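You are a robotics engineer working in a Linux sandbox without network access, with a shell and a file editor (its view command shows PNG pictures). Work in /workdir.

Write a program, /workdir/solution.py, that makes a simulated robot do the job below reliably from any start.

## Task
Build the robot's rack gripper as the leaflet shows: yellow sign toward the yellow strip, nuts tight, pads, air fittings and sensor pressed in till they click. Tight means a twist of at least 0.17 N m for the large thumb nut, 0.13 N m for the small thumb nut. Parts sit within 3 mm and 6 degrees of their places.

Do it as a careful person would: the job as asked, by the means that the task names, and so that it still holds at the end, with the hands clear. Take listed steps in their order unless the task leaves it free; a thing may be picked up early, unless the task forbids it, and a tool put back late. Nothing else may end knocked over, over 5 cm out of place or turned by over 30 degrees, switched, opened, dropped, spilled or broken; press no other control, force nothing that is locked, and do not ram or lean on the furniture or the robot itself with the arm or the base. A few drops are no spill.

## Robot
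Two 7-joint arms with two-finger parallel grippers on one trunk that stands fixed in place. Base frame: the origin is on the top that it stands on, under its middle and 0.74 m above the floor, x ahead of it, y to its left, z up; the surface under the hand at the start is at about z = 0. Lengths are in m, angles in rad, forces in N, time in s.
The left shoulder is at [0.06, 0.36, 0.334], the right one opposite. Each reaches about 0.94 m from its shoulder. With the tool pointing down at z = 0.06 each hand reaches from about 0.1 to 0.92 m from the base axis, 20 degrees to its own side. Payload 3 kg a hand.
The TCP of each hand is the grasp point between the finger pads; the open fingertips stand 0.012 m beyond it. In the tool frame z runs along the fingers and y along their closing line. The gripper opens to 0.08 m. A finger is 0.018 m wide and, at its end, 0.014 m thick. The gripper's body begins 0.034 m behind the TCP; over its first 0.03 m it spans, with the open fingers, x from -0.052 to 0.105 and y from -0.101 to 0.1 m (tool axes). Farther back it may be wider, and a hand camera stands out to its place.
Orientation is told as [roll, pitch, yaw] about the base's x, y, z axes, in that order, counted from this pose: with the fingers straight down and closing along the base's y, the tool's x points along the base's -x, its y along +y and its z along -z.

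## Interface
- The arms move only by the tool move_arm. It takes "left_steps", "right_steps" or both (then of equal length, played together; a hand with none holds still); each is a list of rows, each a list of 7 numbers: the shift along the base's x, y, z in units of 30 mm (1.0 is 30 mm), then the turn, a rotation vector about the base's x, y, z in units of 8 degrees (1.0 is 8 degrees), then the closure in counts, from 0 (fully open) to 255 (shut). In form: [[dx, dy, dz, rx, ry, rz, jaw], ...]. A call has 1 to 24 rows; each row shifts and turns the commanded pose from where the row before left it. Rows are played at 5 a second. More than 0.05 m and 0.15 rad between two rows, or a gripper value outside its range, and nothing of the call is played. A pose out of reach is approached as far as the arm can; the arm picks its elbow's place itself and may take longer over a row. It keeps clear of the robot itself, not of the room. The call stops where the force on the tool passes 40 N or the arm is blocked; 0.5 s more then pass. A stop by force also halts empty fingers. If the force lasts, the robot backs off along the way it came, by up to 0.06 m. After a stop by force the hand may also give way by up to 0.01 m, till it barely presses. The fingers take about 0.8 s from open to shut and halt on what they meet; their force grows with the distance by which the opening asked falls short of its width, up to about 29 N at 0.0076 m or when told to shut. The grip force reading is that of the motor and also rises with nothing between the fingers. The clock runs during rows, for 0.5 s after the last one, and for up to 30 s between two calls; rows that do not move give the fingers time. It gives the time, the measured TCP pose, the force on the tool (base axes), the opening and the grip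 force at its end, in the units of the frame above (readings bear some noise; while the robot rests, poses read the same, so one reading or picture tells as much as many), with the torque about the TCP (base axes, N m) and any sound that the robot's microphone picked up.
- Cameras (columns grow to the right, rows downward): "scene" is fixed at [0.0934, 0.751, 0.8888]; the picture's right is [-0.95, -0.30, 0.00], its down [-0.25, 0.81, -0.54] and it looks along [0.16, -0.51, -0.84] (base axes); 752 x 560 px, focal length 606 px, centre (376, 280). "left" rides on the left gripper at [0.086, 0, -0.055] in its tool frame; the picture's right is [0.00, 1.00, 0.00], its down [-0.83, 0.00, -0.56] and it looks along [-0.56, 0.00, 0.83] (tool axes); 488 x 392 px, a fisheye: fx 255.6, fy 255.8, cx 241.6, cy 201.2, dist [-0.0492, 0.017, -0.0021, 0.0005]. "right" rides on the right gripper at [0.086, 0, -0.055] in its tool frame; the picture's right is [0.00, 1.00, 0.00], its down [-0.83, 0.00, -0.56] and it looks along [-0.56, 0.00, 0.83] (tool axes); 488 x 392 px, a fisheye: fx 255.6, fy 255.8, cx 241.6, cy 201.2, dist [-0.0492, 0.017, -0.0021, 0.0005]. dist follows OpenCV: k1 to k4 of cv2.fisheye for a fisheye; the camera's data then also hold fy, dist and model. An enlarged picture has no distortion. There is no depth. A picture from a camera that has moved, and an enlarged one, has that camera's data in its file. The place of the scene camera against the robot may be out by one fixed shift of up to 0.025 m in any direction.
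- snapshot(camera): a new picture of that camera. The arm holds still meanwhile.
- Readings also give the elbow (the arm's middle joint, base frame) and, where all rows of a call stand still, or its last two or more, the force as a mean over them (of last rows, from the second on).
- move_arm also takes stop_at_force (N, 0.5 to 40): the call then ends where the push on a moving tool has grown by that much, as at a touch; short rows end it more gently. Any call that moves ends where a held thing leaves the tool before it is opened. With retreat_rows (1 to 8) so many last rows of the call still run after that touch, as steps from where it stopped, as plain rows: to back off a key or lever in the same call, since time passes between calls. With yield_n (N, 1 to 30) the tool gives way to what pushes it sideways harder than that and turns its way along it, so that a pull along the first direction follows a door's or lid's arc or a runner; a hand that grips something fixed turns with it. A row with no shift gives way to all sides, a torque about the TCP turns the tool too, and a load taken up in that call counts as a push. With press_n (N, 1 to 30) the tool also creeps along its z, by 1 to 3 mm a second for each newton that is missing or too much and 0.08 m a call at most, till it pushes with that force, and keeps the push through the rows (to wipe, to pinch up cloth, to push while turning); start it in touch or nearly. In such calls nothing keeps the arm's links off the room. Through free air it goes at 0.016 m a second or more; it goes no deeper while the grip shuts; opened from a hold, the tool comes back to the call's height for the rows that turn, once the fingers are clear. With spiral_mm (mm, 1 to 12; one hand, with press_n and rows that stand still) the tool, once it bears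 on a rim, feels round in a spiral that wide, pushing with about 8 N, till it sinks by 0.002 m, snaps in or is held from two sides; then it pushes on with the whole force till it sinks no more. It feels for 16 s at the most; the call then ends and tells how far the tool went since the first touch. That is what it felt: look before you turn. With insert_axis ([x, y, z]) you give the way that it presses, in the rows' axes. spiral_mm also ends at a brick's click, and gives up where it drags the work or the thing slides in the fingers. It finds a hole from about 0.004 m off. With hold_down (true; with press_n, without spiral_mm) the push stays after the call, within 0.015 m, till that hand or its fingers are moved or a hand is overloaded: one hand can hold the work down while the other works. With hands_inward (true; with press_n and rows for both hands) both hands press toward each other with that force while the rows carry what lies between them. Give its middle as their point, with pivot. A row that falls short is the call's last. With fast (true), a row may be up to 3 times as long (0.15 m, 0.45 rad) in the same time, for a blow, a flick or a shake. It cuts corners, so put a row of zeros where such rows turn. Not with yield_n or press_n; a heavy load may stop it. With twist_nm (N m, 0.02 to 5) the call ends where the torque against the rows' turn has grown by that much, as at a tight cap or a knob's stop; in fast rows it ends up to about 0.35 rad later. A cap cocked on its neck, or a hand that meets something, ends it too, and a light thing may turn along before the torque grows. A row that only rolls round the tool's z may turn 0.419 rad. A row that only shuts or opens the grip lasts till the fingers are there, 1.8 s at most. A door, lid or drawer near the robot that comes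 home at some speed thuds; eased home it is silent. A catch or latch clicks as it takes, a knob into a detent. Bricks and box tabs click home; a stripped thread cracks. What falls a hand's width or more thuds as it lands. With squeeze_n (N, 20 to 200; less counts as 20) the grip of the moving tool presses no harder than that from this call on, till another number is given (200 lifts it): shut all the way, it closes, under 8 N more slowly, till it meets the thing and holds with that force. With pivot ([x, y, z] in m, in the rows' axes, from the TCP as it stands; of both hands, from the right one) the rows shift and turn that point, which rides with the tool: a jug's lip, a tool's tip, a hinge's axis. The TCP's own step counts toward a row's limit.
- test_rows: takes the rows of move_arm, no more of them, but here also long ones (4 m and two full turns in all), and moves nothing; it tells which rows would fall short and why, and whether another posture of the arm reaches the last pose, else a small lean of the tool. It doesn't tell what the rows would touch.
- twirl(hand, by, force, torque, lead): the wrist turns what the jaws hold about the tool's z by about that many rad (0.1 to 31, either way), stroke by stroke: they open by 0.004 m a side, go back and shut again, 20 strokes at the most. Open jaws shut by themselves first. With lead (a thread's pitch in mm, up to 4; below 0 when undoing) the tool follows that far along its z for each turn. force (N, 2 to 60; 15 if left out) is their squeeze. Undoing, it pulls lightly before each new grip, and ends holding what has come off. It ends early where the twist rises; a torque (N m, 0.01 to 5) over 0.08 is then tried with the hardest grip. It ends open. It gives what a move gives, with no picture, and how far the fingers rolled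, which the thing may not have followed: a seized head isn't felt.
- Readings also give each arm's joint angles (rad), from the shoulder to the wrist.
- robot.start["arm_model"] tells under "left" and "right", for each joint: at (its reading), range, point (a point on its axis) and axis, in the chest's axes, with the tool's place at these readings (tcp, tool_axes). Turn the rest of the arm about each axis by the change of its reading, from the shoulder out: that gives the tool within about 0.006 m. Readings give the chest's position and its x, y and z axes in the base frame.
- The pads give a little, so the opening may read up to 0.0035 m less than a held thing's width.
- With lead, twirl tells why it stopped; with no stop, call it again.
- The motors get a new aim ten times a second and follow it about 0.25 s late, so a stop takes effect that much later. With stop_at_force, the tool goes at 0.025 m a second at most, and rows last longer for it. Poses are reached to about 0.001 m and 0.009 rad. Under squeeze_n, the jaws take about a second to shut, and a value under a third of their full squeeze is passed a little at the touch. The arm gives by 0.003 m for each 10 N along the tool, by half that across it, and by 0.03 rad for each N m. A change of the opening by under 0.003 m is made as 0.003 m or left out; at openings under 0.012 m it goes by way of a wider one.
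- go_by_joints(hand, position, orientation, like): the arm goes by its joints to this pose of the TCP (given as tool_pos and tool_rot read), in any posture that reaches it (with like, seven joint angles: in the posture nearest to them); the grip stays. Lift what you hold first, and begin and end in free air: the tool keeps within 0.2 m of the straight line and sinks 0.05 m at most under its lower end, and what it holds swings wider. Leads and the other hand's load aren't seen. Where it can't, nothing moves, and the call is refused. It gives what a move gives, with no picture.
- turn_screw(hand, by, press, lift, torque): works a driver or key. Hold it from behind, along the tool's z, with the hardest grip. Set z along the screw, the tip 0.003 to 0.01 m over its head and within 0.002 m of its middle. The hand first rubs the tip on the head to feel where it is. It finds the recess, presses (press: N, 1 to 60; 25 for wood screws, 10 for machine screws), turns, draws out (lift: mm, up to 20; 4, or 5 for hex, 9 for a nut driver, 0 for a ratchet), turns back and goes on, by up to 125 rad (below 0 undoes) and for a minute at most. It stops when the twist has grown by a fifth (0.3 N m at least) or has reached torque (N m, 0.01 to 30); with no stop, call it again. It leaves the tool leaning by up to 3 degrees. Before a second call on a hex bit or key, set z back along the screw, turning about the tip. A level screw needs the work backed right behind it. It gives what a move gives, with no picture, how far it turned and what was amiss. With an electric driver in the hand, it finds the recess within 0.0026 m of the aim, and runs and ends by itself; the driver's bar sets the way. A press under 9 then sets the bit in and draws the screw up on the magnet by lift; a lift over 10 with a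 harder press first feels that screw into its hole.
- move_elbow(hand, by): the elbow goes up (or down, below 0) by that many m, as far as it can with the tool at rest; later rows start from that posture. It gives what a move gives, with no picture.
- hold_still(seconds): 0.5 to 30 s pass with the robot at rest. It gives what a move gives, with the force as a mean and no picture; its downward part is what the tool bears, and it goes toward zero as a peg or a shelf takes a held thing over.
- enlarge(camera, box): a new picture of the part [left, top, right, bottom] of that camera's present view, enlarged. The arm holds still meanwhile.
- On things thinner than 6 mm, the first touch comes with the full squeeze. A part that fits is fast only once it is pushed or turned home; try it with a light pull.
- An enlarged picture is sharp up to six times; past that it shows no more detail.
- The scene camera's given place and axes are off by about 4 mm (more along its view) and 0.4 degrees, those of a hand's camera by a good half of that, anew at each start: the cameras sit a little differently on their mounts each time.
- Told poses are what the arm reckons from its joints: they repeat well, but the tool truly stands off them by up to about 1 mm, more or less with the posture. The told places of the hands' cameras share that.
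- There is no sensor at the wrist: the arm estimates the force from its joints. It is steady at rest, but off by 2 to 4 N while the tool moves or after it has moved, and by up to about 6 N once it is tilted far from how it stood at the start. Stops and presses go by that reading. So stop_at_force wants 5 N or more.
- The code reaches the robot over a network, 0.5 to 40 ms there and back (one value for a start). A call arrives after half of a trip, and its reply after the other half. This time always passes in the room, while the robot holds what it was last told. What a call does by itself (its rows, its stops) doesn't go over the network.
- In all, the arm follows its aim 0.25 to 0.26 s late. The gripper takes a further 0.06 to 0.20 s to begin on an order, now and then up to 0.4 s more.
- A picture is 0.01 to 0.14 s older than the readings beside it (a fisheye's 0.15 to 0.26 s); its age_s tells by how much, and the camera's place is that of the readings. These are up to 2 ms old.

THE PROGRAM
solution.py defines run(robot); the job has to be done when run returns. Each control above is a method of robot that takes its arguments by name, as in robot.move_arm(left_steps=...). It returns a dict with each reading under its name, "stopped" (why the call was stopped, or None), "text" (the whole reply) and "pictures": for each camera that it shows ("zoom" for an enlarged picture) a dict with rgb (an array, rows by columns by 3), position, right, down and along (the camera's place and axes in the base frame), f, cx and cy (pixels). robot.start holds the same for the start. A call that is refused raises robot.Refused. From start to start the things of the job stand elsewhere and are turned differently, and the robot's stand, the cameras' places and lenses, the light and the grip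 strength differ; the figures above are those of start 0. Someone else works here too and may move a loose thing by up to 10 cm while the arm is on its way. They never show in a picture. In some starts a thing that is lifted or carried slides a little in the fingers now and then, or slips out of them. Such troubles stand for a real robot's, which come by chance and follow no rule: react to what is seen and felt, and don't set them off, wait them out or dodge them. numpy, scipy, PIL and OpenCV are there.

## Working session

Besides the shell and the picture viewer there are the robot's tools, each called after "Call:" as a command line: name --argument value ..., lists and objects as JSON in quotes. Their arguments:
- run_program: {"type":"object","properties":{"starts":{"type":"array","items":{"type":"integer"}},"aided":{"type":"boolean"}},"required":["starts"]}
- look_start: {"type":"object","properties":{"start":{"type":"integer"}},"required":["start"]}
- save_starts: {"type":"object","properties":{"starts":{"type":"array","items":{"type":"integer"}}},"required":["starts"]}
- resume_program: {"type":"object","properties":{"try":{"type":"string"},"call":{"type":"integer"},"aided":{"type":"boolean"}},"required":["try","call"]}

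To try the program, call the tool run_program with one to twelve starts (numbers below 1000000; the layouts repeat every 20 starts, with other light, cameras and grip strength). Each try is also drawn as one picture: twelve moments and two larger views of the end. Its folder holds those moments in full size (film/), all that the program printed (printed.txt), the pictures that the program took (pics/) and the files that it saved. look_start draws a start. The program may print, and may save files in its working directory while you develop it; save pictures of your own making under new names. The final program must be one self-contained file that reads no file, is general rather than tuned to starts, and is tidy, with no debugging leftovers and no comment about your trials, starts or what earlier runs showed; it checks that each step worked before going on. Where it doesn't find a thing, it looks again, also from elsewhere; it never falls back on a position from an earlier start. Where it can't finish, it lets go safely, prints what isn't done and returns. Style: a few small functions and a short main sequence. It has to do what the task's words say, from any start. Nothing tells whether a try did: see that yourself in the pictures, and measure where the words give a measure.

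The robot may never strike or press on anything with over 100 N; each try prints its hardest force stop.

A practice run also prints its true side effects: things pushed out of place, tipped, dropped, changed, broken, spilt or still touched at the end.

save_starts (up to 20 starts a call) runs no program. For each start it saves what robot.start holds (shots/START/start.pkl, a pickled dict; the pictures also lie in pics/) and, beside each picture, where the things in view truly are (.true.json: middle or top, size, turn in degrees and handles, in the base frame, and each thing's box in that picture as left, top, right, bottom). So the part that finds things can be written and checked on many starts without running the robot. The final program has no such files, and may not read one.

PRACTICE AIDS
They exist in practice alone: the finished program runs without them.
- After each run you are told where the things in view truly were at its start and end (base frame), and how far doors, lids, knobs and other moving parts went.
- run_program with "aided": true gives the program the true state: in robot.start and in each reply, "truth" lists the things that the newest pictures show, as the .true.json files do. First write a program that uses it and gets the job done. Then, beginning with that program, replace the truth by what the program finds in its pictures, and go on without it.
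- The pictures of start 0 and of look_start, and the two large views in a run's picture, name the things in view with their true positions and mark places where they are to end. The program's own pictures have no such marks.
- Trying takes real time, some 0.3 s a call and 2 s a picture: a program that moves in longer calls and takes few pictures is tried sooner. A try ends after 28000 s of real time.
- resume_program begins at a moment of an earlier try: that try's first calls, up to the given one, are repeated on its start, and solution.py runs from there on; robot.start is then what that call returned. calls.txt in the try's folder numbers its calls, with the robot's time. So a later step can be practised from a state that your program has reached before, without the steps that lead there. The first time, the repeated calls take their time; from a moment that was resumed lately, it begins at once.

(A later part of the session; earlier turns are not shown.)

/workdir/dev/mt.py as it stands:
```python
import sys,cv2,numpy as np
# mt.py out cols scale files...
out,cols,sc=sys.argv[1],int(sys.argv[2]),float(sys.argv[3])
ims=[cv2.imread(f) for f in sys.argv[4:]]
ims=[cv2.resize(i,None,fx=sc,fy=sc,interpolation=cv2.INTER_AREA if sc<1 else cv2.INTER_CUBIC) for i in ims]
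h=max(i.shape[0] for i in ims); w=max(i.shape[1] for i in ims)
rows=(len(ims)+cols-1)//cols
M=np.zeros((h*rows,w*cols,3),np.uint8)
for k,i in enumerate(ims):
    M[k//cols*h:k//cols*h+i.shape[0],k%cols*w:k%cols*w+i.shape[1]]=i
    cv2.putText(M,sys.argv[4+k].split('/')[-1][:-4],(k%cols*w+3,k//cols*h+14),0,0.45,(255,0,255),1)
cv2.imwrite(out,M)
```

View /workdir/dev/a.png

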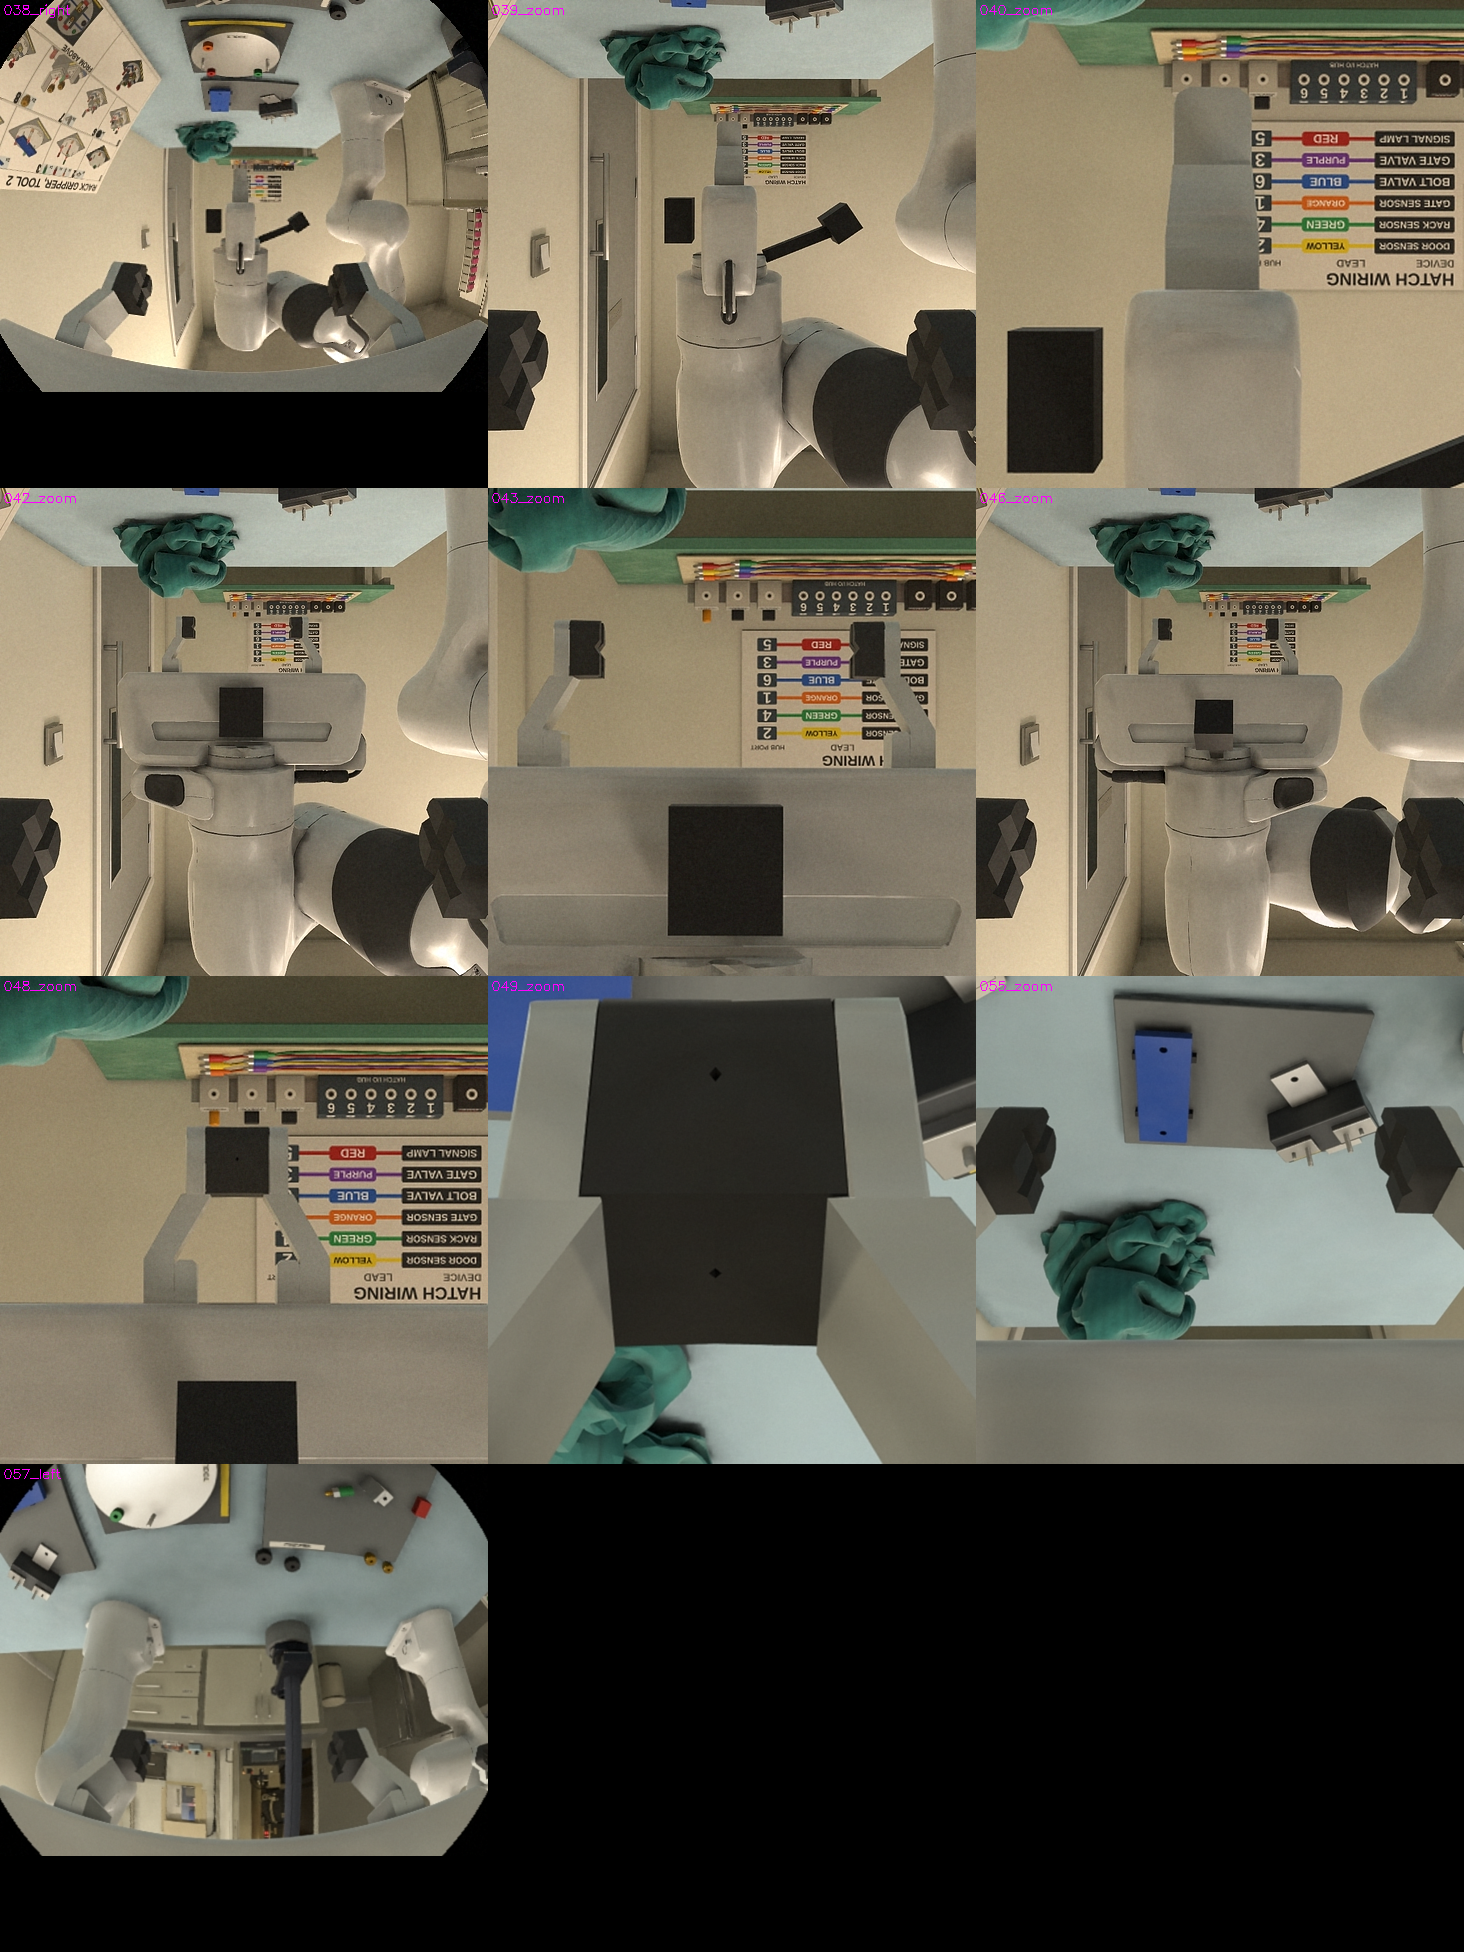

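```bash
cd /workdir; cat > dev/tri.py <<'E'
import pickle,numpy as np
np.set_printoptions(precision=1,suppress=True,linewidth=150)
def ray(p,u,v):
    d=p['right']*(u-p['cx'])/p['f']+p['down']*(v-p['cy'])/p['f']+p['along']; return p['position'],d/np.linalg.norm(d)
def tri(obs):
    A=np.zeros((3,3));b=np.zeros(3)
    for p,u,v in obs:
        o,d=ray(p,u,v); M=np.eye(3)-np.outer(d,d); A+=M; b+=M@o
    return np.linalg.solve(A,b)
def onz(p,u,v,z,ax=2):
    o,d=ray(p,u,v); return o+d*(z-o[ax])/d[ax]
def loc(P,c,yaw):
    a=np.radians(yaw); d=P-[c[0],c[1],0]; return 1000*np.array([d[0]*np.cos(a)+d[1]*np.sin(a),-d[0]*np.sin(a)+d[1]*np.cos(a),d[2]])
if __name__=='__main__':
    L=[l for l in pickle.load(open('runs/004_start12/log.pkl','rb')) if 'dist' not in l['pic']]
    P=[l['pic'] for l in L]
    F={'green':[(360,163),(828,321),(1132,131)],'red':[(329,324),(654,338),(1348,179)],'orange':[(149,319),(606,181),(1281,335)],
       'studA':[(251,150),(860,266),(1083,242)],'studB':[(239,360),(601,292),(1342,291)],
       'strip1':[(35,63),(882,16),(1058,314)],'strip2':[(55,63),(881,39),None],'strip3':[(83,324),(523,68),(1303,365)],
       'c1':[(28,30),(912,8),(1037,320)],'c2':[(458,51),(892,332),None],'c3':[(379,346),(610,360),(1457,91)],'c4':[(83,336),(497,68),(1318,367)]}
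    for k,o in F.items(): print(k,loc(tri([(P[i],q[0]-488*i,q[1]) for i,q in enumerate(o) if q]),(0.369,0.202),-3))
    F={'h1':[(363,641),(584,639),(1306,590)],'h2':[(112,791),(843,772),(1149,829)],'pin1':[(179,669),(775,662),(1126,702)],'stud1':[(203,719),(755,716),(1163,739)],
     'stud2':[(267,817),(693,814),(1269,800)],'pin2':[(285,833),(674,826),(1303,806)],
     'fl1':[(370,578),(577,578),(1279,530)],'fl2':[(414,665),(537,668),(1369,592)],'fl3':[(62,768),(893,746),(1095,829)],'fl4':[(118,839),(840,821),(1175,872)],
     'j1':[(130,649),(823,636),(1076,705)],'j2':[(185,611),(768,604),(1111,650)],'j3':[(243,706),(713,699),(1206,708)],'j4':[(191,739),(765,729),(1175,757)],
     'b1':[(107,657),(847,645),(1069,720)],'b2':[(212,589),(739,585),(1126,617)],'y1':[(283,756),None,(1271,735)],'y2':[(337,811),None,(1350,765)]}
    for k,o in F.items(): print(k,loc(tri([(P[3+i],q[0]-488*i,q[1]-488) for i,q in enumerate(o) if q]),(0.256,0.465),122))
    for q in [(37,1157),(440,1183),(416,1300),(45,1278),(80,1222),(389,1242),(124,1139),(146,1139),(338,1154)]: print('ad',loc(onz(P[6],q[0],q[1]-976,0.026),(0.414,0.426),-95))
    for q in [(362,43),(420,157),(171,262),(104,158),(339,124),(317,124),(362,124),(243,166),(226,166),(261,166)]: print('fin',loc(onz(P[7],*q,0.019),(0.394,0.038),-153))
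    for q in [(41,337),(68,329),(150,441),(123,450)]: print('fin top',loc(onz(P[7],*q,0.058),(0.394,0.038),-153))
    L=pickle.load(open('runs/005_start12/log.pkl','rb')); P=[l['pic'] for l in L]
    for i,y,qs in [(1,0.183,[(664,198),(694,243)]),(1,0.185,[(818,216),(840,203),(862,226),(839,243)]),(1,0.2,[(762,254),(768,262),(824,226)]),(1,0.1,[(703,186),(756,186),(703,290)]),(1,0.2,[(677,275),(782,275),(677,345),(676,440)])]:
        for q in qs: d=onz(P[i],q[0]-488,q[1],y,1)-[0.3601,0,0.25]; print('side',q,-d[0]*1000,-d[2]*1000)
    for q in [(1175,90),(1252,90),(1172,162),(1165,290),(1260,290)]: d=onz(P[2],q[0]-976,q[1],0.146,1)-[0.3601,0,0.25]; print('tip side',q,-d[0]*1000,-d[2]*1000)
    for q in [(189,1127),(205,1127),(237,1127),(287,1127),(237,1159),(187,1190),(205,1194),(144,1262),(144,1302),(197,1302),(197,1262),(330,1262)]: d=onz(P[6],q[0],q[1]-976,0.191,1)-[0.3604,0,0.2503]; print('tip front',q,-d[0]*1000,-d[2]*1000)
    for i,y,qs in [(3,0.18,[(121,675),(365,675),(121,760),(365,760)]),(3,0.148,[(219,688),(263,737)]),(3,0.17,[(132,770),(135,805),(210,820)])]:
        for q in qs: d=onz(P[i],q[0],q[1]-488,y,1)-[0.3601,0,0.25]; print('back',q,-d[0]*1000,-d[2]*1000)
E
python3 dev/tri.py
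```

```text
green [-46.9  48.2  31. ]
red [46.3 48.2 31.8]
orange [ 45.9 -46.7  33.1]
studA [-58.8   0.8  48.6]
studB [58.4  0.9 48.2]
strip1 [-76.  -91.3   2.6]
strip2 [-74.2 -83.8   7.2]
strip3 [ 75.9 -91.3   8.2]
c1 [-88.  -93.1   5.4]
c2 [-88.1  86.5   5.5]
c3 [86.9 88.8  6.2]
c4 [ 86.9 -92.6   7.1]
h1 [ 17.5  42.6 181.7]
h2 [ -1.7  32.  139.4]
pin1 [-2.1 35.9 54. ]
stud1 [-1.9 20.6 67.3]
stud2 [ -2.2 -20.2  66.3]
pin2 [ -2.5 -35.5  52.7]
fl1 [ 16.5  77.7 350.5]
fl2 [ 16.2  95.3 362.2]
fl3 [ -1.9  43.8 151.3]
fl4 [ -1.4  26.  151.4]
j1 [-2.6 51.5 81.1]
j2 [-1.3 46.7  6.3]
j3 [-1.6  3.   7.1]
j4 [-2.2 19.4 79.3]
b1 [-2.1 53.3 98.6]
b2 [  0.3  44.7 -47.6]
y1 [ 10.8 -12.8  41.5]
y2 [ 17.3 -42.5  43.5]
ad [ 75.7 -19.3  26. ]
ad [-68.8 -22.4  26. ]
ad [-70.6  27.   26. ]
ad [75.3 30.1 26. ]
ad [61.1  4.8 26. ]
ad [-55.    2.7  26. ]
ad [ 45.  -28.7  26. ]
ad [ 37.3 -29.4  26. ]
ad [-30.4 -30.   26. ]
fin [ 12.  -22.9  19. ]
fin [ -7.6 -22.8  19. ]
fin [-7.5 16.7 19. ]
fin [12.2 16.6 19. ]
fin [  2.3 -15.   19. ]
fin [  3.6 -12.3  19. ]
fin [  0.8 -17.8  19. ]
fin [ 2.3 -0.1 19. ]
fin [ 3.3  2.  19. ]
fin [ 1.1 -2.4 19. ]
fin top [12.8 21.1 58. ]
fin top [12.4 17.6 58. ]
fin top [-7.3 17.6 58. ]
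fin top [-7.1 21.3 58. ]
side (664, 198) -53.61186078357222 -41.42537607852964
side (694, 243) -29.385633202230586 -77.46566821070361
side (818, 216) 70.48925961242325 -55.574181557019095
side (840, 203) 88.2238076939889 -45.01603697648304
side (862, 226) 106.04603894924247 -63.521046887258905
side (839, 243) 87.51319764404353 -77.30724181084459
side (762, 254) 26.392078618091286 -88.61209795803666
side (768, 262) 31.446923172521014 -95.30083384912625
side (824, 226) 78.32338453673104 -64.95303704009252
side (703, 186) -17.614806752660527 -31.247600351506033
side (756, 186) 15.713992516610542 -31.12776559406516
side (703, 290) -17.36985490754489 -96.60630471991122
side (677, 275) -44.81517098288457 -106.45863645944237
side (782, 275) 43.22453888131916 -106.15689135003703
side (677, 345) -44.587091679599176 -165.09425466820875
side (676, 440) -45.11538627429573 -244.60217845223008
tip side (1175, 90) -9.80149224256477 14.835497228769478
tip side (1252, 90) 7.878244620262653 14.899429502589157
tip side (1172, 162) -10.431184769519708 -1.7017890395000235
tip side (1165, 290) -11.932770150829331 -31.092441151589046
tip side (1260, 290) 9.872337811263343 -31.01620011684586
tip front (189, 1127) -13.765017129352962 15.241129597643704
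tip front (205, 1127) -9.599385866741528 15.252198596691747
tip front (237, 1127) -1.2679899938803363 15.274336949121864
tip front (287, 1127) 11.750172010058845 15.3089290706383
tip front (237, 1159) -1.2462644989704175 6.940823291751386
tip front (187, 1190) -14.241526992891773 -1.1656999631075027
tip front (205, 1194) -9.552933582967382 -2.1948481218279636
tip front (144, 1262) -25.38331526191562 -19.939629780270472
tip front (144, 1302) -25.354493934896805 -30.351175311834012
tip front (197, 1302) -11.560267685927828 -30.315325968272134
tip front (197, 1262) -11.588133018794355 -19.903593993636836
tip front (330, 1262) 23.03211246773906 -19.81315895932051
back (121, 675) -97.5469775506368 -32.56170372384942
back (365, 675) 96.88978325343139 -32.03725744224134
back (121, 760) -97.31917760030562 -100.25611999206518
back (365, 760) 97.02740948413324 -99.74578898425918
back (219, 688) -17.836843591510387 -41.612040753107536
back (263, 737) 14.358400285219396 -77.26451259792604
back (132, 770) -86.21273393057265 -106.12423757528028
back (135, 805) -83.79757663545462 -133.23722281276383
back (210, 820) -25.62213100094668 -144.70677763509443
```

```bash
cd /workdir; mkdir -p src
cat > src/a_base.py <<'E'
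"""Builds the rack gripper: finds each part with the hand cameras, turns it over if need be, and fits it."""
import time

import cv2
import numpy as np
from scipy import ndimage
from scipy.spatial import ConvexHull
from scipy.spatial.transform import Rotation

MM = 1e-3
DEG = np.pi / 180
X, Y, Z = np.eye(3)
HANDS = ("left", "right")


class Trouble(Exception):
    """A step did not go as planned; it may be tried again."""


# ---------------------------------------------------------------- poses

def turn(vector):
    return Rotation.from_rotvec(vector).as_matrix()


def pose(position=(0, 0, 0), rotation=np.eye(3)):
    position, rotation = np.asarray(position, float), np.asarray(rotation, float)
    out = np.zeros(np.broadcast_shapes(position.shape[:-1], rotation.shape[:-2]) + (4, 4))
    out[..., :3, :3], out[..., :3, 3], out[..., 3, 3] = rotation, position, 1
    return out


def flat(x, y, z=0.0, yaw=0.0):
    return pose((x, y, z), turn(Z * yaw))


def inverse(at):
    back = np.swapaxes(at[..., :3, :3], -1, -2)
    return pose(-(back @ at[..., :3, 3:])[..., 0], back)


def carry(at, points):
    return np.asarray(points) @ np.swapaxes(at[..., :3, :3], -1, -2) + (
        at[..., None, :3, 3] if at.ndim > 2 else at[:3, 3])


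def shifted(at, shift):
    return pose(at[..., :3, 3] + shift, at[..., :3, :3])


def norm(vectors):
    return np.linalg.norm(vectors, axis=-1)


def unit(vectors):
    return vectors / np.maximum(norm(vectors), 1e-12)[..., None]


def dot(a, b):
    return (a * b).sum(-1)


def turn_between(start, end):
    return Rotation.from_matrix(end[..., :3, :3] @ np.swapaxes(start[..., :3, :3], -1, -2)).as_rotvec()


def aligning(start, end):
    """The smallest rotation that takes one unit vector to another."""
    axis = np.cross(start, end)
    if norm(axis) < 1e-9:
        axis = np.cross(start, X if abs(start[0]) < 0.9 else Y)
    return turn(unit(axis) * np.arccos(np.clip(start @ end, -1, 1)))


def heading(vector):
    return np.arctan2(vector[..., 1], vector[..., 0])


def wrap(angle):
    return (angle + np.pi) % (2 * np.pi) - np.pi


def grid(*axes):
    return np.stack(np.meshgrid(*axes, indexing="ij"), -1).reshape(-1, len(axes))

E
cat > src/d_kin.py <<'E'

# ---------------------------------------------------------------- arm kinematics

DOWN = np.diag([-1.0, 1.0, -1.0])
POST = np.array([0.02, 0.0])


def angle_about(axis, start, end):
    return np.arctan2(dot(np.cross(start, end), axis), dot(start, end) - dot(start, axis) * dot(end, axis))


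def two_angles(first, second, start, end, branch):
    """Angles about two crossing axes, the second applied first, that take one vector to another (nan if none do)."""
    cosine, across = first @ second, np.cross(first, second)
    a = (cosine * dot(start, second) - dot(end, first)) / (cosine ** 2 - 1)
    b = (cosine * dot(end, first) - dot(start, second)) / (cosine ** 2 - 1)
    rest = (dot(start, start) - a * a - b * b - 2 * a * b * cosine) / (across @ across)
    c = branch * np.sqrt(np.where(rest > 0, rest, np.nan))
    middle = a[..., None] * first + b[..., None] * second + c[..., None] * across
    return angle_about(first, middle, end), angle_about(second, start, middle)


class Kinematics:
    """All the postures in which one arm reaches a pose, and how comfortable they are."""

    def __init__(self, model, chest):
        self.rest, self.range = np.array(model["at"]), np.array(model["range"])
        self.points, self.axes = np.array(model["point"]) + chest, unit(np.array(model["axis"]))
        self.tool = pose(np.array(model["tcp"]) + chest, np.array(model["tool_axes"]).T)
        self.shoulder = self.points[0]

    def joint(self, index, angle):
        skew, angle = np.cross(np.eye(3), self.axes[index]), np.asarray(angle)[..., None, None]
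        rotation = np.eye(3) + np.sin(angle) * skew + (1 - np.cos(angle)) * (skew @ skew)
        return pose(self.points[index] - rotation @ self.points[index], rotation)

    def skeleton(self, joints):
        """Upper arm end, elbow, wrist and tool pose at these joint angles."""
        at, marks = np.eye(4), []
        for index in range(7):
            at = at @ self.joint(index, joints[..., index] - self.rest[index])
            if index in (2, 3, 4):
                marks.append(at[..., :3, :3] @ self.points[index] + at[..., :3, 3])
        return (*marks, at @ self.tool)

    def postures(self, goal):
        last = np.linspace(*self.range[6], 80) - self.rest[6]
        chain = goal @ inverse(self.tool) @ self.joint(6, -last)
        wrist, axis = self.points[4], self.axes[3]
        seen = carry(inverse(chain), [self.shoulder])[:, 0] - wrist
        fore, upper = wrist - self.points[3], self.shoulder - self.points[3]
        cosine = (fore @ fore + upper @ upper - dot(seen, seen)) / (2 * norm(fore) * norm(upper))
        straight = angle_about(axis, fore, upper)
        bend = straight - np.sign(straight) * np.arccos(np.where(abs(cosine) < 1, cosine, np.nan))
        elbow = self.joint(3, bend)
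        wanted = carry(inverse(elbow), [self.shoulder])[:, 0] - wrist
        found = []
        for flip in (1, -1):
            fifth, sixth = two_angles(self.axes[4], self.axes[5], seen, wanted, flip)
            rest = (chain @ inverse(elbow @ self.joint(4, fifth) @ self.joint(5, sixth)))[:, :3, :3]
            for over in (1, -1):
                first, second = two_angles(self.axes[0], self.axes[1], self.axes[2], rest @ self.axes[2], over)
                left = inverse(self.joint(0, first) @ self.joint(1, second))[:, :3, :3] @ rest
                third = angle_about(self.axes[2], self.axes[1], left @ self.axes[1])
                found.append(np.stack([first, second, third, bend, fifth, sixth, last], -1))
        middle = self.range.mean(1)
        joints = wrap(np.concatenate(found) + self.rest - middle) + middle
        return joints[self.slack(joints) > 0]

    def slack(self, joints):
        return np.minimum(joints - self.range[:, 0], self.range[:, 1] - joints).min(-1)

E
cat > dev/tk.py <<'E'
exec(open('src/a_base.py').read()+open('src/d_kin.py').read())
import pickle
np.set_printoptions(precision=2,suppress=True,linewidth=150)
d=pickle.load(open('shots/12/start.pkl','rb'))
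for h in HANDS:
    K=Kinematics(d['arm_model'][h],np.array(d['chest position']))
    for p in [(0.36,0.2,0.1),(0.209,0.395,0.05),(0.257,0.501,0.05),(0.14,-0.015,0.02),(0.165,-0.276,0.02)]:
        g=pose(p,DOWN); t=time.time(); q=K.postures(g); t=time.time()-t
        if len(q):
            u,e,w,T=K.skeleton(q); i=np.argmax(np.minimum(K.slack(q),0.3)+e[:,2])
            print(h,p,len(q),round(t,4),abs(T-g).max().round(4),q[i],K.slack(q)[i].round(2),e[i],w[i])
        else: print(h,p,'none')
for s in range(0,20,4):
    d=pickle.load(open(f'shots/{s}/start.pkl','rb')); print(d['chest position'],d['arm_model']['left']['point'][0],d['arm_model']['right']['point'][0])
E
python3 dev/tk.py
```

```text
left (0.36, 0.2, 0.1) 67 0.0027 0.0001 [ 1.86 -0.46 -1.62  2.83 -1.04  0.54  1.21] 0.21 [0.18 0.47 0.62] [0.33 0.28 0.31]
left (0.209, 0.395, 0.05) 18 0.0023 0.0 [-0.2   0.14  0.17  2.94  2.75 -0.06 -2.78] 0.1 [0.19 0.37 0.64] [0.29 0.36 0.26]
left (0.257, 0.501, 0.05) 78 0.0022 0.0001 [ 2.13 -0.29 -2.53  2.74  2.35 -0.23 -2.78] 0.3 [0.18 0.47 0.62] [0.34 0.47 0.26]
left (0.14, -0.015, 0.02) 72 0.0022 0.0001 [ 1.37  0.34 -0.    2.72  0.01  0.08  1.35] 0.31 [0.1  0.18 0.6 ] [0.12 0.07 0.23]
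left (0.165, -0.276, 0.02) 32 0.0023 0.0001 [ 1.39  0.77  0.02  1.8  -0.03  0.58  1.42] 0.65 [0.11 0.09 0.5 ] [ 0.15 -0.19  0.23]
right (0.36, 0.2, 0.1) 32 0.0023 0.0 [ 1.11  0.58 -0.03  1.88  0.03  0.68  1.06] 1.01 [ 0.17 -0.14  0.55] [0.32 0.12 0.31]
right (0.209, 0.395, 0.05) 18 0.0023 0.0001 [ 1.41  1.09 -0.05  1.08  0.06  0.97  1.35] 0.64 [ 0.12 -0.05  0.41] [0.19 0.31 0.26]
right (0.257, 0.501, 0.05) none
right (0.14, -0.015, 0.02) 81 0.002 0.0001 [ 1.84  0.36 -0.28  2.73  0.95  0.12  0.63] 0.31 [ 0.03 -0.18  0.6 ] [ 0.07 -0.07  0.23]
right (0.165, -0.276, 0.02) 25 0.0019 0.0001 [ 1.06  0.27 -0.13  2.96  2.77  0.09 -1.84] 0.08 [ 0.15 -0.22  0.62] [ 0.19 -0.19  0.23]
[0.0001, 0.0001, 0.3339] [0.06, 0.36, 0.0] [0.06, -0.36, 0.0]
[-0.0, -0.0, 0.334] [0.06, 0.36, 0.0] [0.06, -0.36, 0.0]
[0.0, -0.0, 0.3339] [0.06, 0.36, 0.0] [0.06, -0.36, 0.0]
[0.0001, 0.0001, 0.3339] [0.06, 0.36, 0.0] [0.06, -0.36, 0.0]
[-0.0, -0.0001, 0.334] [0.06, 0.36, 0.0] [0.06, -0.36, 0.0]
```

```bash
cd /workdir; cat > src/b_shape.py <<'E'

# ---------------------------------------------------------------- shapes (drawn in mm, kept in m)

def block(xs, ys, zs, bevel=0.0):
    """The corners of a box whose edges are rounded off by the bevel."""
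    inner = grid(*[(low + bevel, high - bevel) for low, high in (xs, ys, zs)])
    if not bevel:
        return inner
    steps = np.array([step for step in grid(*[(0, 0.5, 1)] * 3) if step.max() == 1])
    outward = np.sign(inner - inner.mean(0))
    return (inner[:, None] + bevel * outward[:, None] * unit(steps)).reshape(-1, 3)


def circle(radius, z, at=(0, 0), sides=32):
    angles = np.arange(sides) * 2 * np.pi / sides
    return np.stack([at[0] + radius * np.cos(angles), at[1] + radius * np.sin(angles), np.full(sides, z)], 1)


def lathe(profile, at=(0, 0), sides=32):
    return np.concatenate([circle(radius, z, at, sides) for radius, z in profile])


def oblong(xs, ys, z):
    return grid(xs, ys, [z])[[0, 2, 3, 1]]


def along_lines(starts, ends, spacing):
    """Evenly spread points on some line pieces: the points, their piece and the length that each stands for."""
    lengths = norm(ends - starts)
    counts = np.maximum(1, np.round(lengths / spacing)).astype(int)
    piece = np.repeat(np.arange(len(counts)), counts)
    share = (np.arange(len(piece)) - np.repeat(np.cumsum(counts) - counts, counts) + 0.5) / counts[piece]
    return starts[piece] + share[:, None] * (ends - starts)[piece], piece, (lengths / counts)[piece]


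class Shape:
    """Convex solids of some colour, and outlines drawn on their top (+1) or bottom (-1) faces."""

    def __init__(self, solids, outlines=(), spacing=1.0):
        self.planes, lines, skins, tints = [], [], [], []
        for colour, corners in solids:
            hull = ConvexHull(corners * MM)
            self.planes.append(np.unique(hull.equations.round(6), axis=0))
            lines.append(self.hull_lines(hull))
            skins.append(self.hull_skin(hull, 2 * spacing * MM))
            tints += [colour] * len(skins[-1])
        for side, corners in outlines:
            normals = np.tile(side * Z, (len(corners), 1))
            lines.append(np.stack([corners * MM, np.roll(corners, 1, 0) * MM, normals, normals], 1))
        lines, skin = np.concatenate(lines), np.concatenate(skins)
        points, piece, lengths = along_lines(lines[:, 0], lines[:, 1], spacing * MM)
        bare = self.distance(points) > -0.05 * MM
        self.edge, self.length, lines = points[bare], lengths[bare], lines[piece[bare]]
        self.tangent, self.faces = unit(lines[:, 1] - lines[:, 0]), lines[:, 2:]
        cosine = dot(lines[:, 2], lines[:, 3])
        self.sharp = (cosine < np.cos(50 * DEG)) | (cosine > 1 - 1e-9)
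        bare = self.distance(skin[:, :3] + 0.2 * MM * skin[:, 3:]) > 0
        self.skin, self.normal, self.tint = skin[bare, :3], skin[bare, 3:], np.array(tints)[bare]
        corners = np.concatenate([corners for _, corners in solids]) * MM
        self.corners = corners[ConvexHull(corners).vertices]
        self.middle = (corners.min(0) + corners.max(0)) / 2
        self.radius = norm(corners - self.middle).max()
        points = np.concatenate([self.edge[self.sharp], self.skin])
        self.cloud = points[np.unique(np.round(points / (2 * spacing * MM)), axis=0, return_index=True)[1]]

    @staticmethod
    def hull_lines(hull):
        face, corner = np.nonzero(hull.neighbors > np.arange(len(hull.neighbors))[:, None])
        ends = [hull.points[hull.simplices[face, (corner + step) % 3]] for step in (1, 2)]
        lines = np.stack([*ends, hull.equations[face, :3], hull.equations[hull.neighbors[face, corner], :3]], 1)
        return lines[dot(lines[:, 2], lines[:, 3]) < np.cos(DEG)]

    @staticmethod
    def hull_skin(hull, spacing):
        triangles = hull.points[hull.simplices]
        areas = np.cumsum(norm(np.cross(triangles[:, 1] - triangles[:, 0], triangles[:, 2] - triangles[:, 0])))
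        count = int(areas[-1] / 2 / spacing ** 2) + 1
        face = np.searchsorted(areas, (np.arange(count) + 0.5) / count * areas[-1])
        weights = np.random.default_rng(0).dirichlet((1, 1, 1), count)
        return np.hstack([(weights[:, :, None] * triangles[face]).sum(1), hull.equations[face, :3]])

    def distance(self, points):
        """About how far the points lie outside the shape (below 0: inside)."""
        return np.min([(points @ planes[:, :3].T + planes[:, 3]).max(-1) for planes in self.planes], axis=0)

    def hides(self, points, eye, margin=-0.1 * MM):
        hidden = np.zeros(len(points), bool)
        for planes in self.planes:
            near = points @ planes[:, :3].T + planes[:, 3] - margin
            slope = planes[:, :3] @ eye + planes[:, 3] - margin - near
            crossing = -near / np.where(abs(slope) < 1e-12, 1e-12, slope)
            enter = np.where(slope < 0, crossing, 0).max(1, initial=0)
            hidden |= enter < np.where(slope >= 0, crossing, 1).min(1, initial=1)
        return hidden

    def edges_from(self, eye):
        """The numbers of the edge points that an eye at this place of the shape's frame sees."""
        facing = dot(self.faces, (eye - self.edge)[:, None]) > 0
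        drawn = np.nonzero(np.where(self.sharp, facing.any(1), facing[:, 0] != facing[:, 1]))[0]
        return drawn[~self.hides(self.edge[drawn], eye)]

    def skin_from(self, eye):
        drawn = np.nonzero(dot(self.normal, unit(eye - self.skin)) > 0.25)[0]
        return drawn[~self.hides(self.skin[drawn], eye)]

E
cat > dev/lib1.py <<'E'
import pickle
def eul(R): return [float(v) for v in Rotation.from_matrix(R@DOWN.T).as_euler('xyz')]
CAM=pose([0.086,0,-0.055],Rotation.from_matrix(np.array([[0,1,0],[-.827,0,-.562],[-.562,0,.827]]).T).as_matrix())
class B:
    def __init__(s,robot):
        s.robot=robot; s.r=robot.start; s.jaw={'left':0,'right':0}; s.log=[]
        s.K={h:Kinematics(robot.start['arm_model'][h],np.array(robot.start['chest position'])) for h in HANDS}
    def pose(s,h): return pose(s.r[h+'_tool_pos'], Rotation.from_euler('xyz',s.r[h+'_tool_rot']).as_matrix()@DOWN)
    def goto(s,h,G,step=0.045,ang=0.14,quiet=False,**kw):
        A=s.pose(h); d=G[:3,3]-A[:3,3]; w=turn_between(A,G)
        n=int(max(1,np.ceil(norm(d)/step),np.ceil(norm(w)/ang)))
        row=[*(d/n/0.03),*(w/n/(8*DEG)),s.jaw[h]]
        while n>0:
            s.r=s.robot.move_arm(**{h+'_steps':[list(map(float,row))]*min(n,24)},**kw); n-=24
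            if s.r['stopped']: print('STOP',s.r['stopped']); break
        A=s.pose(h)
        if not quiet: print('goto',h,np.round(G[:3,3],4),'err',np.round((A-G)[:3,3]*1000,1),np.round(turn_between(G,A),4),s.r[h+'_force'],s.r['time_s'])
    def jump(s,h,G):
        K=s.K[h]; q=K.postures(G)
        if not len(q): print('no ik'); return False
        u,e,w,T=K.skeleton(q); i=np.argmax(np.minimum(K.slack(q),0.3)+e[:,2]-0.05*abs(q[:,2])-0.05*abs(q[:,4]))
        try: s.r=s.robot.go_by_joints(hand=h,position=[float(v) for v in G[:3,3]],orientation=eul(G[:3,:3]),like=[float(v) for v in q[i]])
        except s.robot.Refused as ex: print('refused',ex); return False
        print('jump',h,np.round(G[:3,3],3),np.round(q[i],2),s.r[h+'_joint angles'],s.r['time_s'],s.r['stopped']); return True
    def grip(s,h,j,**kw):
        s.jaw[h]=j; s.r=s.robot.move_arm(**{h+'_steps':[[0,0,0,0,0,0,j]]},**kw)
        print('grip',j,s.r[h+'_finger_gap'],s.r[h+'_grip_force'])
    def zoom(s,cam,P,z=3,tag=''):
        W,H=488,392
        q=carry(inverse(s.pose(cam)@CAM),P)
        r=np.hypot(q[0],q[1]); t=np.arctan2(r,q[2]); td=t*(1-0.0492*t**2+0.017*t**4-0.0021*t**6+0.0005*t**8)
        u=241.6+255.6*td*q[0]/r; v=201.2+255.8*td*q[1]/r
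        time.sleep(0.3)
        r=s.robot.enlarge(camera=cam,box=[float(u-W/2/z),float(v-W/2/z),float(u+W/2/z),float(v+W/2/z)])
        pic=r['pictures']['zoom']
        s.log.append(dict(tag=tag,cam=cam,pic=pic,r={k:v for k,v in s.r.items() if k!='pictures'},truth=r.get('truth'),P=P))
        return pic
    def viewpose(s,P,yaw,dist=0.16,lean=34):
        R=turn(Z*yaw*DEG)@turn(Y*(34.2-lean)*DEG)@DOWN
        return pose(np.array(P)-R@(CAM[:3,3]+dist*CAM[:3,2]),R)
    def save(s): pickle.dump(s.log,open('log.pkl','wb'))
E
cat src/a_base.py src/d_kin.py dev/lib1.py > solution.py; cat >> solution.py <<'E'
def run(robot):
    b=B(robot); T={}
    for t in robot.start['truth']: T.setdefault(t['name'],[]).append(t['centre'])
    b.goto('left',pose([0.40,0.45,0.33],DOWN))
    b.goto('right',pose([0.35,-0.45,0.33],DOWN))
    def to(h,G):
        A=b.pose(h)
        if A[2,3]<0.2: b.goto(h,shifted(A,Z*(0.2-A[2,3])),quiet=True)
        U=shifted(G,Z*max(0,0.2-G[2,3]))
        if not b.jump(h,U): return False
        if G[2,3]<0.2: b.goto(h,G,quiet=True)
        return True
    P=np.array(T['tool plate'][0]); Bd=np.array(T['gripper body'][0]); A=np.array(T['adapter plate'][0])
    for yaw,lean in ((0,34),(-90,34),(90,34),(180,15),(-45,55),(0,0)):
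        if to('left',b.viewpose(P,yaw,0.24,lean)): b.zoom('left',P,2.6,'plate')
    for yaw,lean,d in ((0,34,.2),(90,50,.2),(-90,50,.2),(180,30,.22)):
        if to('left',b.viewpose(P,yaw,d,lean)):
            c,s_=np.cos(np.pi/2),1
            for q in ([0.047,0.047,0.005],[0,0.058,0.012],[-0.047,-0.047,0.005]): b.zoom('left',P+q,6,'platez')
    for yaw,lean in ((180,34),(90,45),(-90,45),(135,60),(-135,55),(180,5)):
        if to('left',b.viewpose(Bd,yaw,0.24,lean)): b.zoom('left',Bd,3.6,'body')
    for yaw,lean in ((0,20),(90,45),(-90,45),(180,45)):
        if to('left',b.viewpose(A,yaw,0.24,lean)): b.zoom('left',A,3.3,'adapter')
    to('left',pose([0.3,0.6,0.33],DOWN))
    C=np.array([0.36,-0.04,0.02])
    for yaw,lean in ((0,35),(100,50),(-90,50),(180,25)):
        if to('right',b.viewpose(C,yaw,0.26,lean)):
            for n in T:
                for c in T[n]:
                    if n in ('gripper finger','finger pad','large thumb nut','small thumb nut','green air fitting','red air fitting','rack sensor'):
                        try: b.zoom('right',c,6,n)
                        except robot.Refused as e: print(e)
            b.zoom('right',C,2,'board')
    b.save()
E
```

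```text
(no output)
```

Call:
run_program --starts '[4]' --aided true

```text
start 4: the program ran to its end; ended at 151 s after 146 calls; force stops 0; side effects: none; picture: runs/006_start4/film.png
truly, at the start (base frame, m): tool plate middle [0.33, 0.191, 0.026], turned 90.0 degrees; adapter plate middle [0.418, 0.465, 0.022], turned -96.0 degrees; gripper body middle [0.267, 0.535, 0.041], turned 107.0 degrees; gripper finger middle [0.395, -0.106, 0.035], turned 94.0 degrees; gripper finger middle [0.366, 0.055, 0.035], turned -93.0 degrees; large thumb nut middle [0.299, -0.003, 0.02], turned 93.0 degrees; small thumb nut middle [0.213, -0.093, 0.008], turned 22.0 degrees; finger pad middle [0.373, -0.026, 0.018], turned 17.0 degrees; large thumb nut middle [0.199, 0.159, 0.009], turned 36.0 degrees; small thumb nut middle [0.249, -0.192, 0.008], turned -22.0 degrees; finger pad middle [0.455, 0.086, 0.01], turned -170.0 degrees; green air fitting middle [0.402, -0.217, 0.007], turned 80.0 degrees; red air fitting middle [0.421, -0.002, 0.018], turned 105.0 degrees; rack sensor middle [0.444, -0.1, 0.043], turned -90.0 degrees; gripper leaflet middle [0.63, 0.122, 0.133], turned -80.0 degrees; finger parts board middle [0.352, -0.04, 0.012], turned -90.0 degrees
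truly, at the end (base frame, m): tool plate middle [0.33, 0.191, 0.026], turned 90.0 degrees; adapter plate middle [0.418, 0.465, 0.022], turned -96.0 degrees; gripper body middle [0.267, 0.535, 0.041], turned 107.0 degrees; gripper finger middle [0.395, -0.106, 0.035], turned 94.0 degrees; gripper finger middle [0.366, 0.055, 0.035], turned -93.0 degrees; large thumb nut middle [0.299, -0.003, 0.02], turned 93.0 degrees; small thumb nut middle [0.213, -0.093, 0.008], turned 22.0 degrees; finger pad middle [0.373, -0.026, 0.018], turned 17.0 degrees; large thumb nut middle [0.199, 0.159, 0.009], turned 36.0 degrees; small thumb nut middle [0.249, -0.192, 0.008], turned -22.0 degrees; finger pad middle [0.455, 0.086, 0.01], turned -170.0 degrees; green air fitting middle [0.402, -0.217, 0.007], turned 80.0 degrees; red air fitting middle [0.421, -0.002, 0.018], turned 105.0 degrees; rack sensor middle [0.444, -0.1, 0.043], turned -90.0 degrees; finger parts board middle [0.352, -0.04, 0.012], turned -90.0 degrees; gripper leaflet middle [0.63, 0.122, 0.133], turned -80.0 degrees
81, -0.017, 3.009, -0.012, 0.717, 0.614] 42.1 None
jump left [0.33  0.136 0.2  ] [ 1.88 -0.58 -1.13  2.67 -0.77  1.15 -3.36] [1.857, -0.552, -1.103, 2.667, -0.744, 1.134, -3.377] 51.6 None
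jump left [0.33  0.246 0.2  ] [-0.06 -0.68  0.45  3.03  0.79  0.81 -1.84] [-0.079, -0.679, 0.473, 3.03, 0.798, 0.82, -1.84] 58.2 None
jump left [0.358 0.191 0.2  ] [ 0.53 -0.43 -0.01  2.92 -0.07  0.59 -2.56] [0.545, -0.429, -0.023, 2.915, -0.086, 0.597, -2.55] 63.1 None
jump left [0.315 0.535 0.2  ] [-0.35 -0.55 -0.31  2.97 -0.24  0.71 -3.58] [-0.349, -0.55, -0.312, 2.972, -0.243, 0.707, -3.574] 67.6 None
no ik
jump left [0.267 0.61  0.2  ] [-0.82 -0.39 -0.11  2.83  0.09  0.85 -2.56] [-0.773, -0.389, -0.164, 2.827, 0.07, 0.85, -2.536] 71.4 None
jump left [0.342 0.46  0.2  ] [ 0.94 -0.79 -1.1   2.76 -0.96  1.44 -3.36] [0.916, -0.759, -1.084, 2.761, -0.941, 1.424, -3.372] 76.6 None
jump left [0.335 0.603 0.2  ] [-0.43 -0.13 -0.3   2.54 -0.02  1.09 -3.07] [-0.419, -0.126, -0.314, 2.538, -0.019, 1.091, -3.067] 81.6 None
jump left [0.24  0.535 0.2  ] [-0.43 -0.39 -0.87  2.85 -2.68 -0.44 -1.69] [-0.443, -0.389, -0.862, 2.848, -2.681, -0.447, -1.693] 87.6 None
jump left [0.406 0.465 0.2  ] [-0.4  -0.22  0.14  2.65 -0.05  0.95 -0.24] [-0.372, -0.216, 0.101, 2.651, -0.051, 0.946, -0.239] 93.8 None
jump left [0.418 0.39  0.2  ] [-0.01 -0.34 -0.03  2.82 -0.32  0.68  1.79] [-0.038, -0.344, 0.007, 2.827, -0.304, 0.672, 1.777] 98.9 None
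jump left [0.418 0.54  0.2  ] [-0.59 -0.17  0.08  2.63  0.25  0.79 -2.27] [-0.539, -0.173, 0.026, 2.63, 0.236, 0.794, -2.26] 107.2 None
jump left [0.493 0.465 0.2  ] [-1.48 -0.03  1.25  2.42 -0.02  0.91 -3.36] [-1.194, -0.019, 0.97, 2.424, -0.031, 0.911, -3.348] 111.9 None
jump left [0.3  0.6  0.33] [-0.85 -0.66  0.06  2.69  0.04  1.11 -0.82] [-0.834, -0.663, 0.045, 2.695, 0.033, 1.108, -0.812] 118.2 None
jump right [ 0.298 -0.04   0.2  ] [ 0.82 -0.23  0.12  2.71  0.03  0.65  0.92] [0.789, -0.227, 0.154, 2.712, 0.028, 0.644, 0.916] 120.3 None
jump right [ 0.378 -0.14   0.2  ] [ 0.45 -0.29  0.11  2.79  0.53  0.59 -1.62] [0.476, -0.284, 0.087, 2.789, 0.51, 0.593, -1.606] 129.8 None
-33.92929631506801 is not a number from 0 to 392
jump right [0.36  0.061 0.2  ] [ 0.    0.4   1.05  2.11 -0.52  1.15 -3.36] [-0.002, 0.398, 1.054, 2.107, -0.527, 1.152, -3.356] 138.8 None
-1.230368209740199 is not a number from 0 to 488
jump right [ 0.394 -0.04   0.2  ] [ 0.59 -0.08  0.2   2.58 -0.19  0.53 -2.2 ] [0.571, -0.079, 0.213, 2.581, -0.183, 0.532, -2.201] 146.6 None
```

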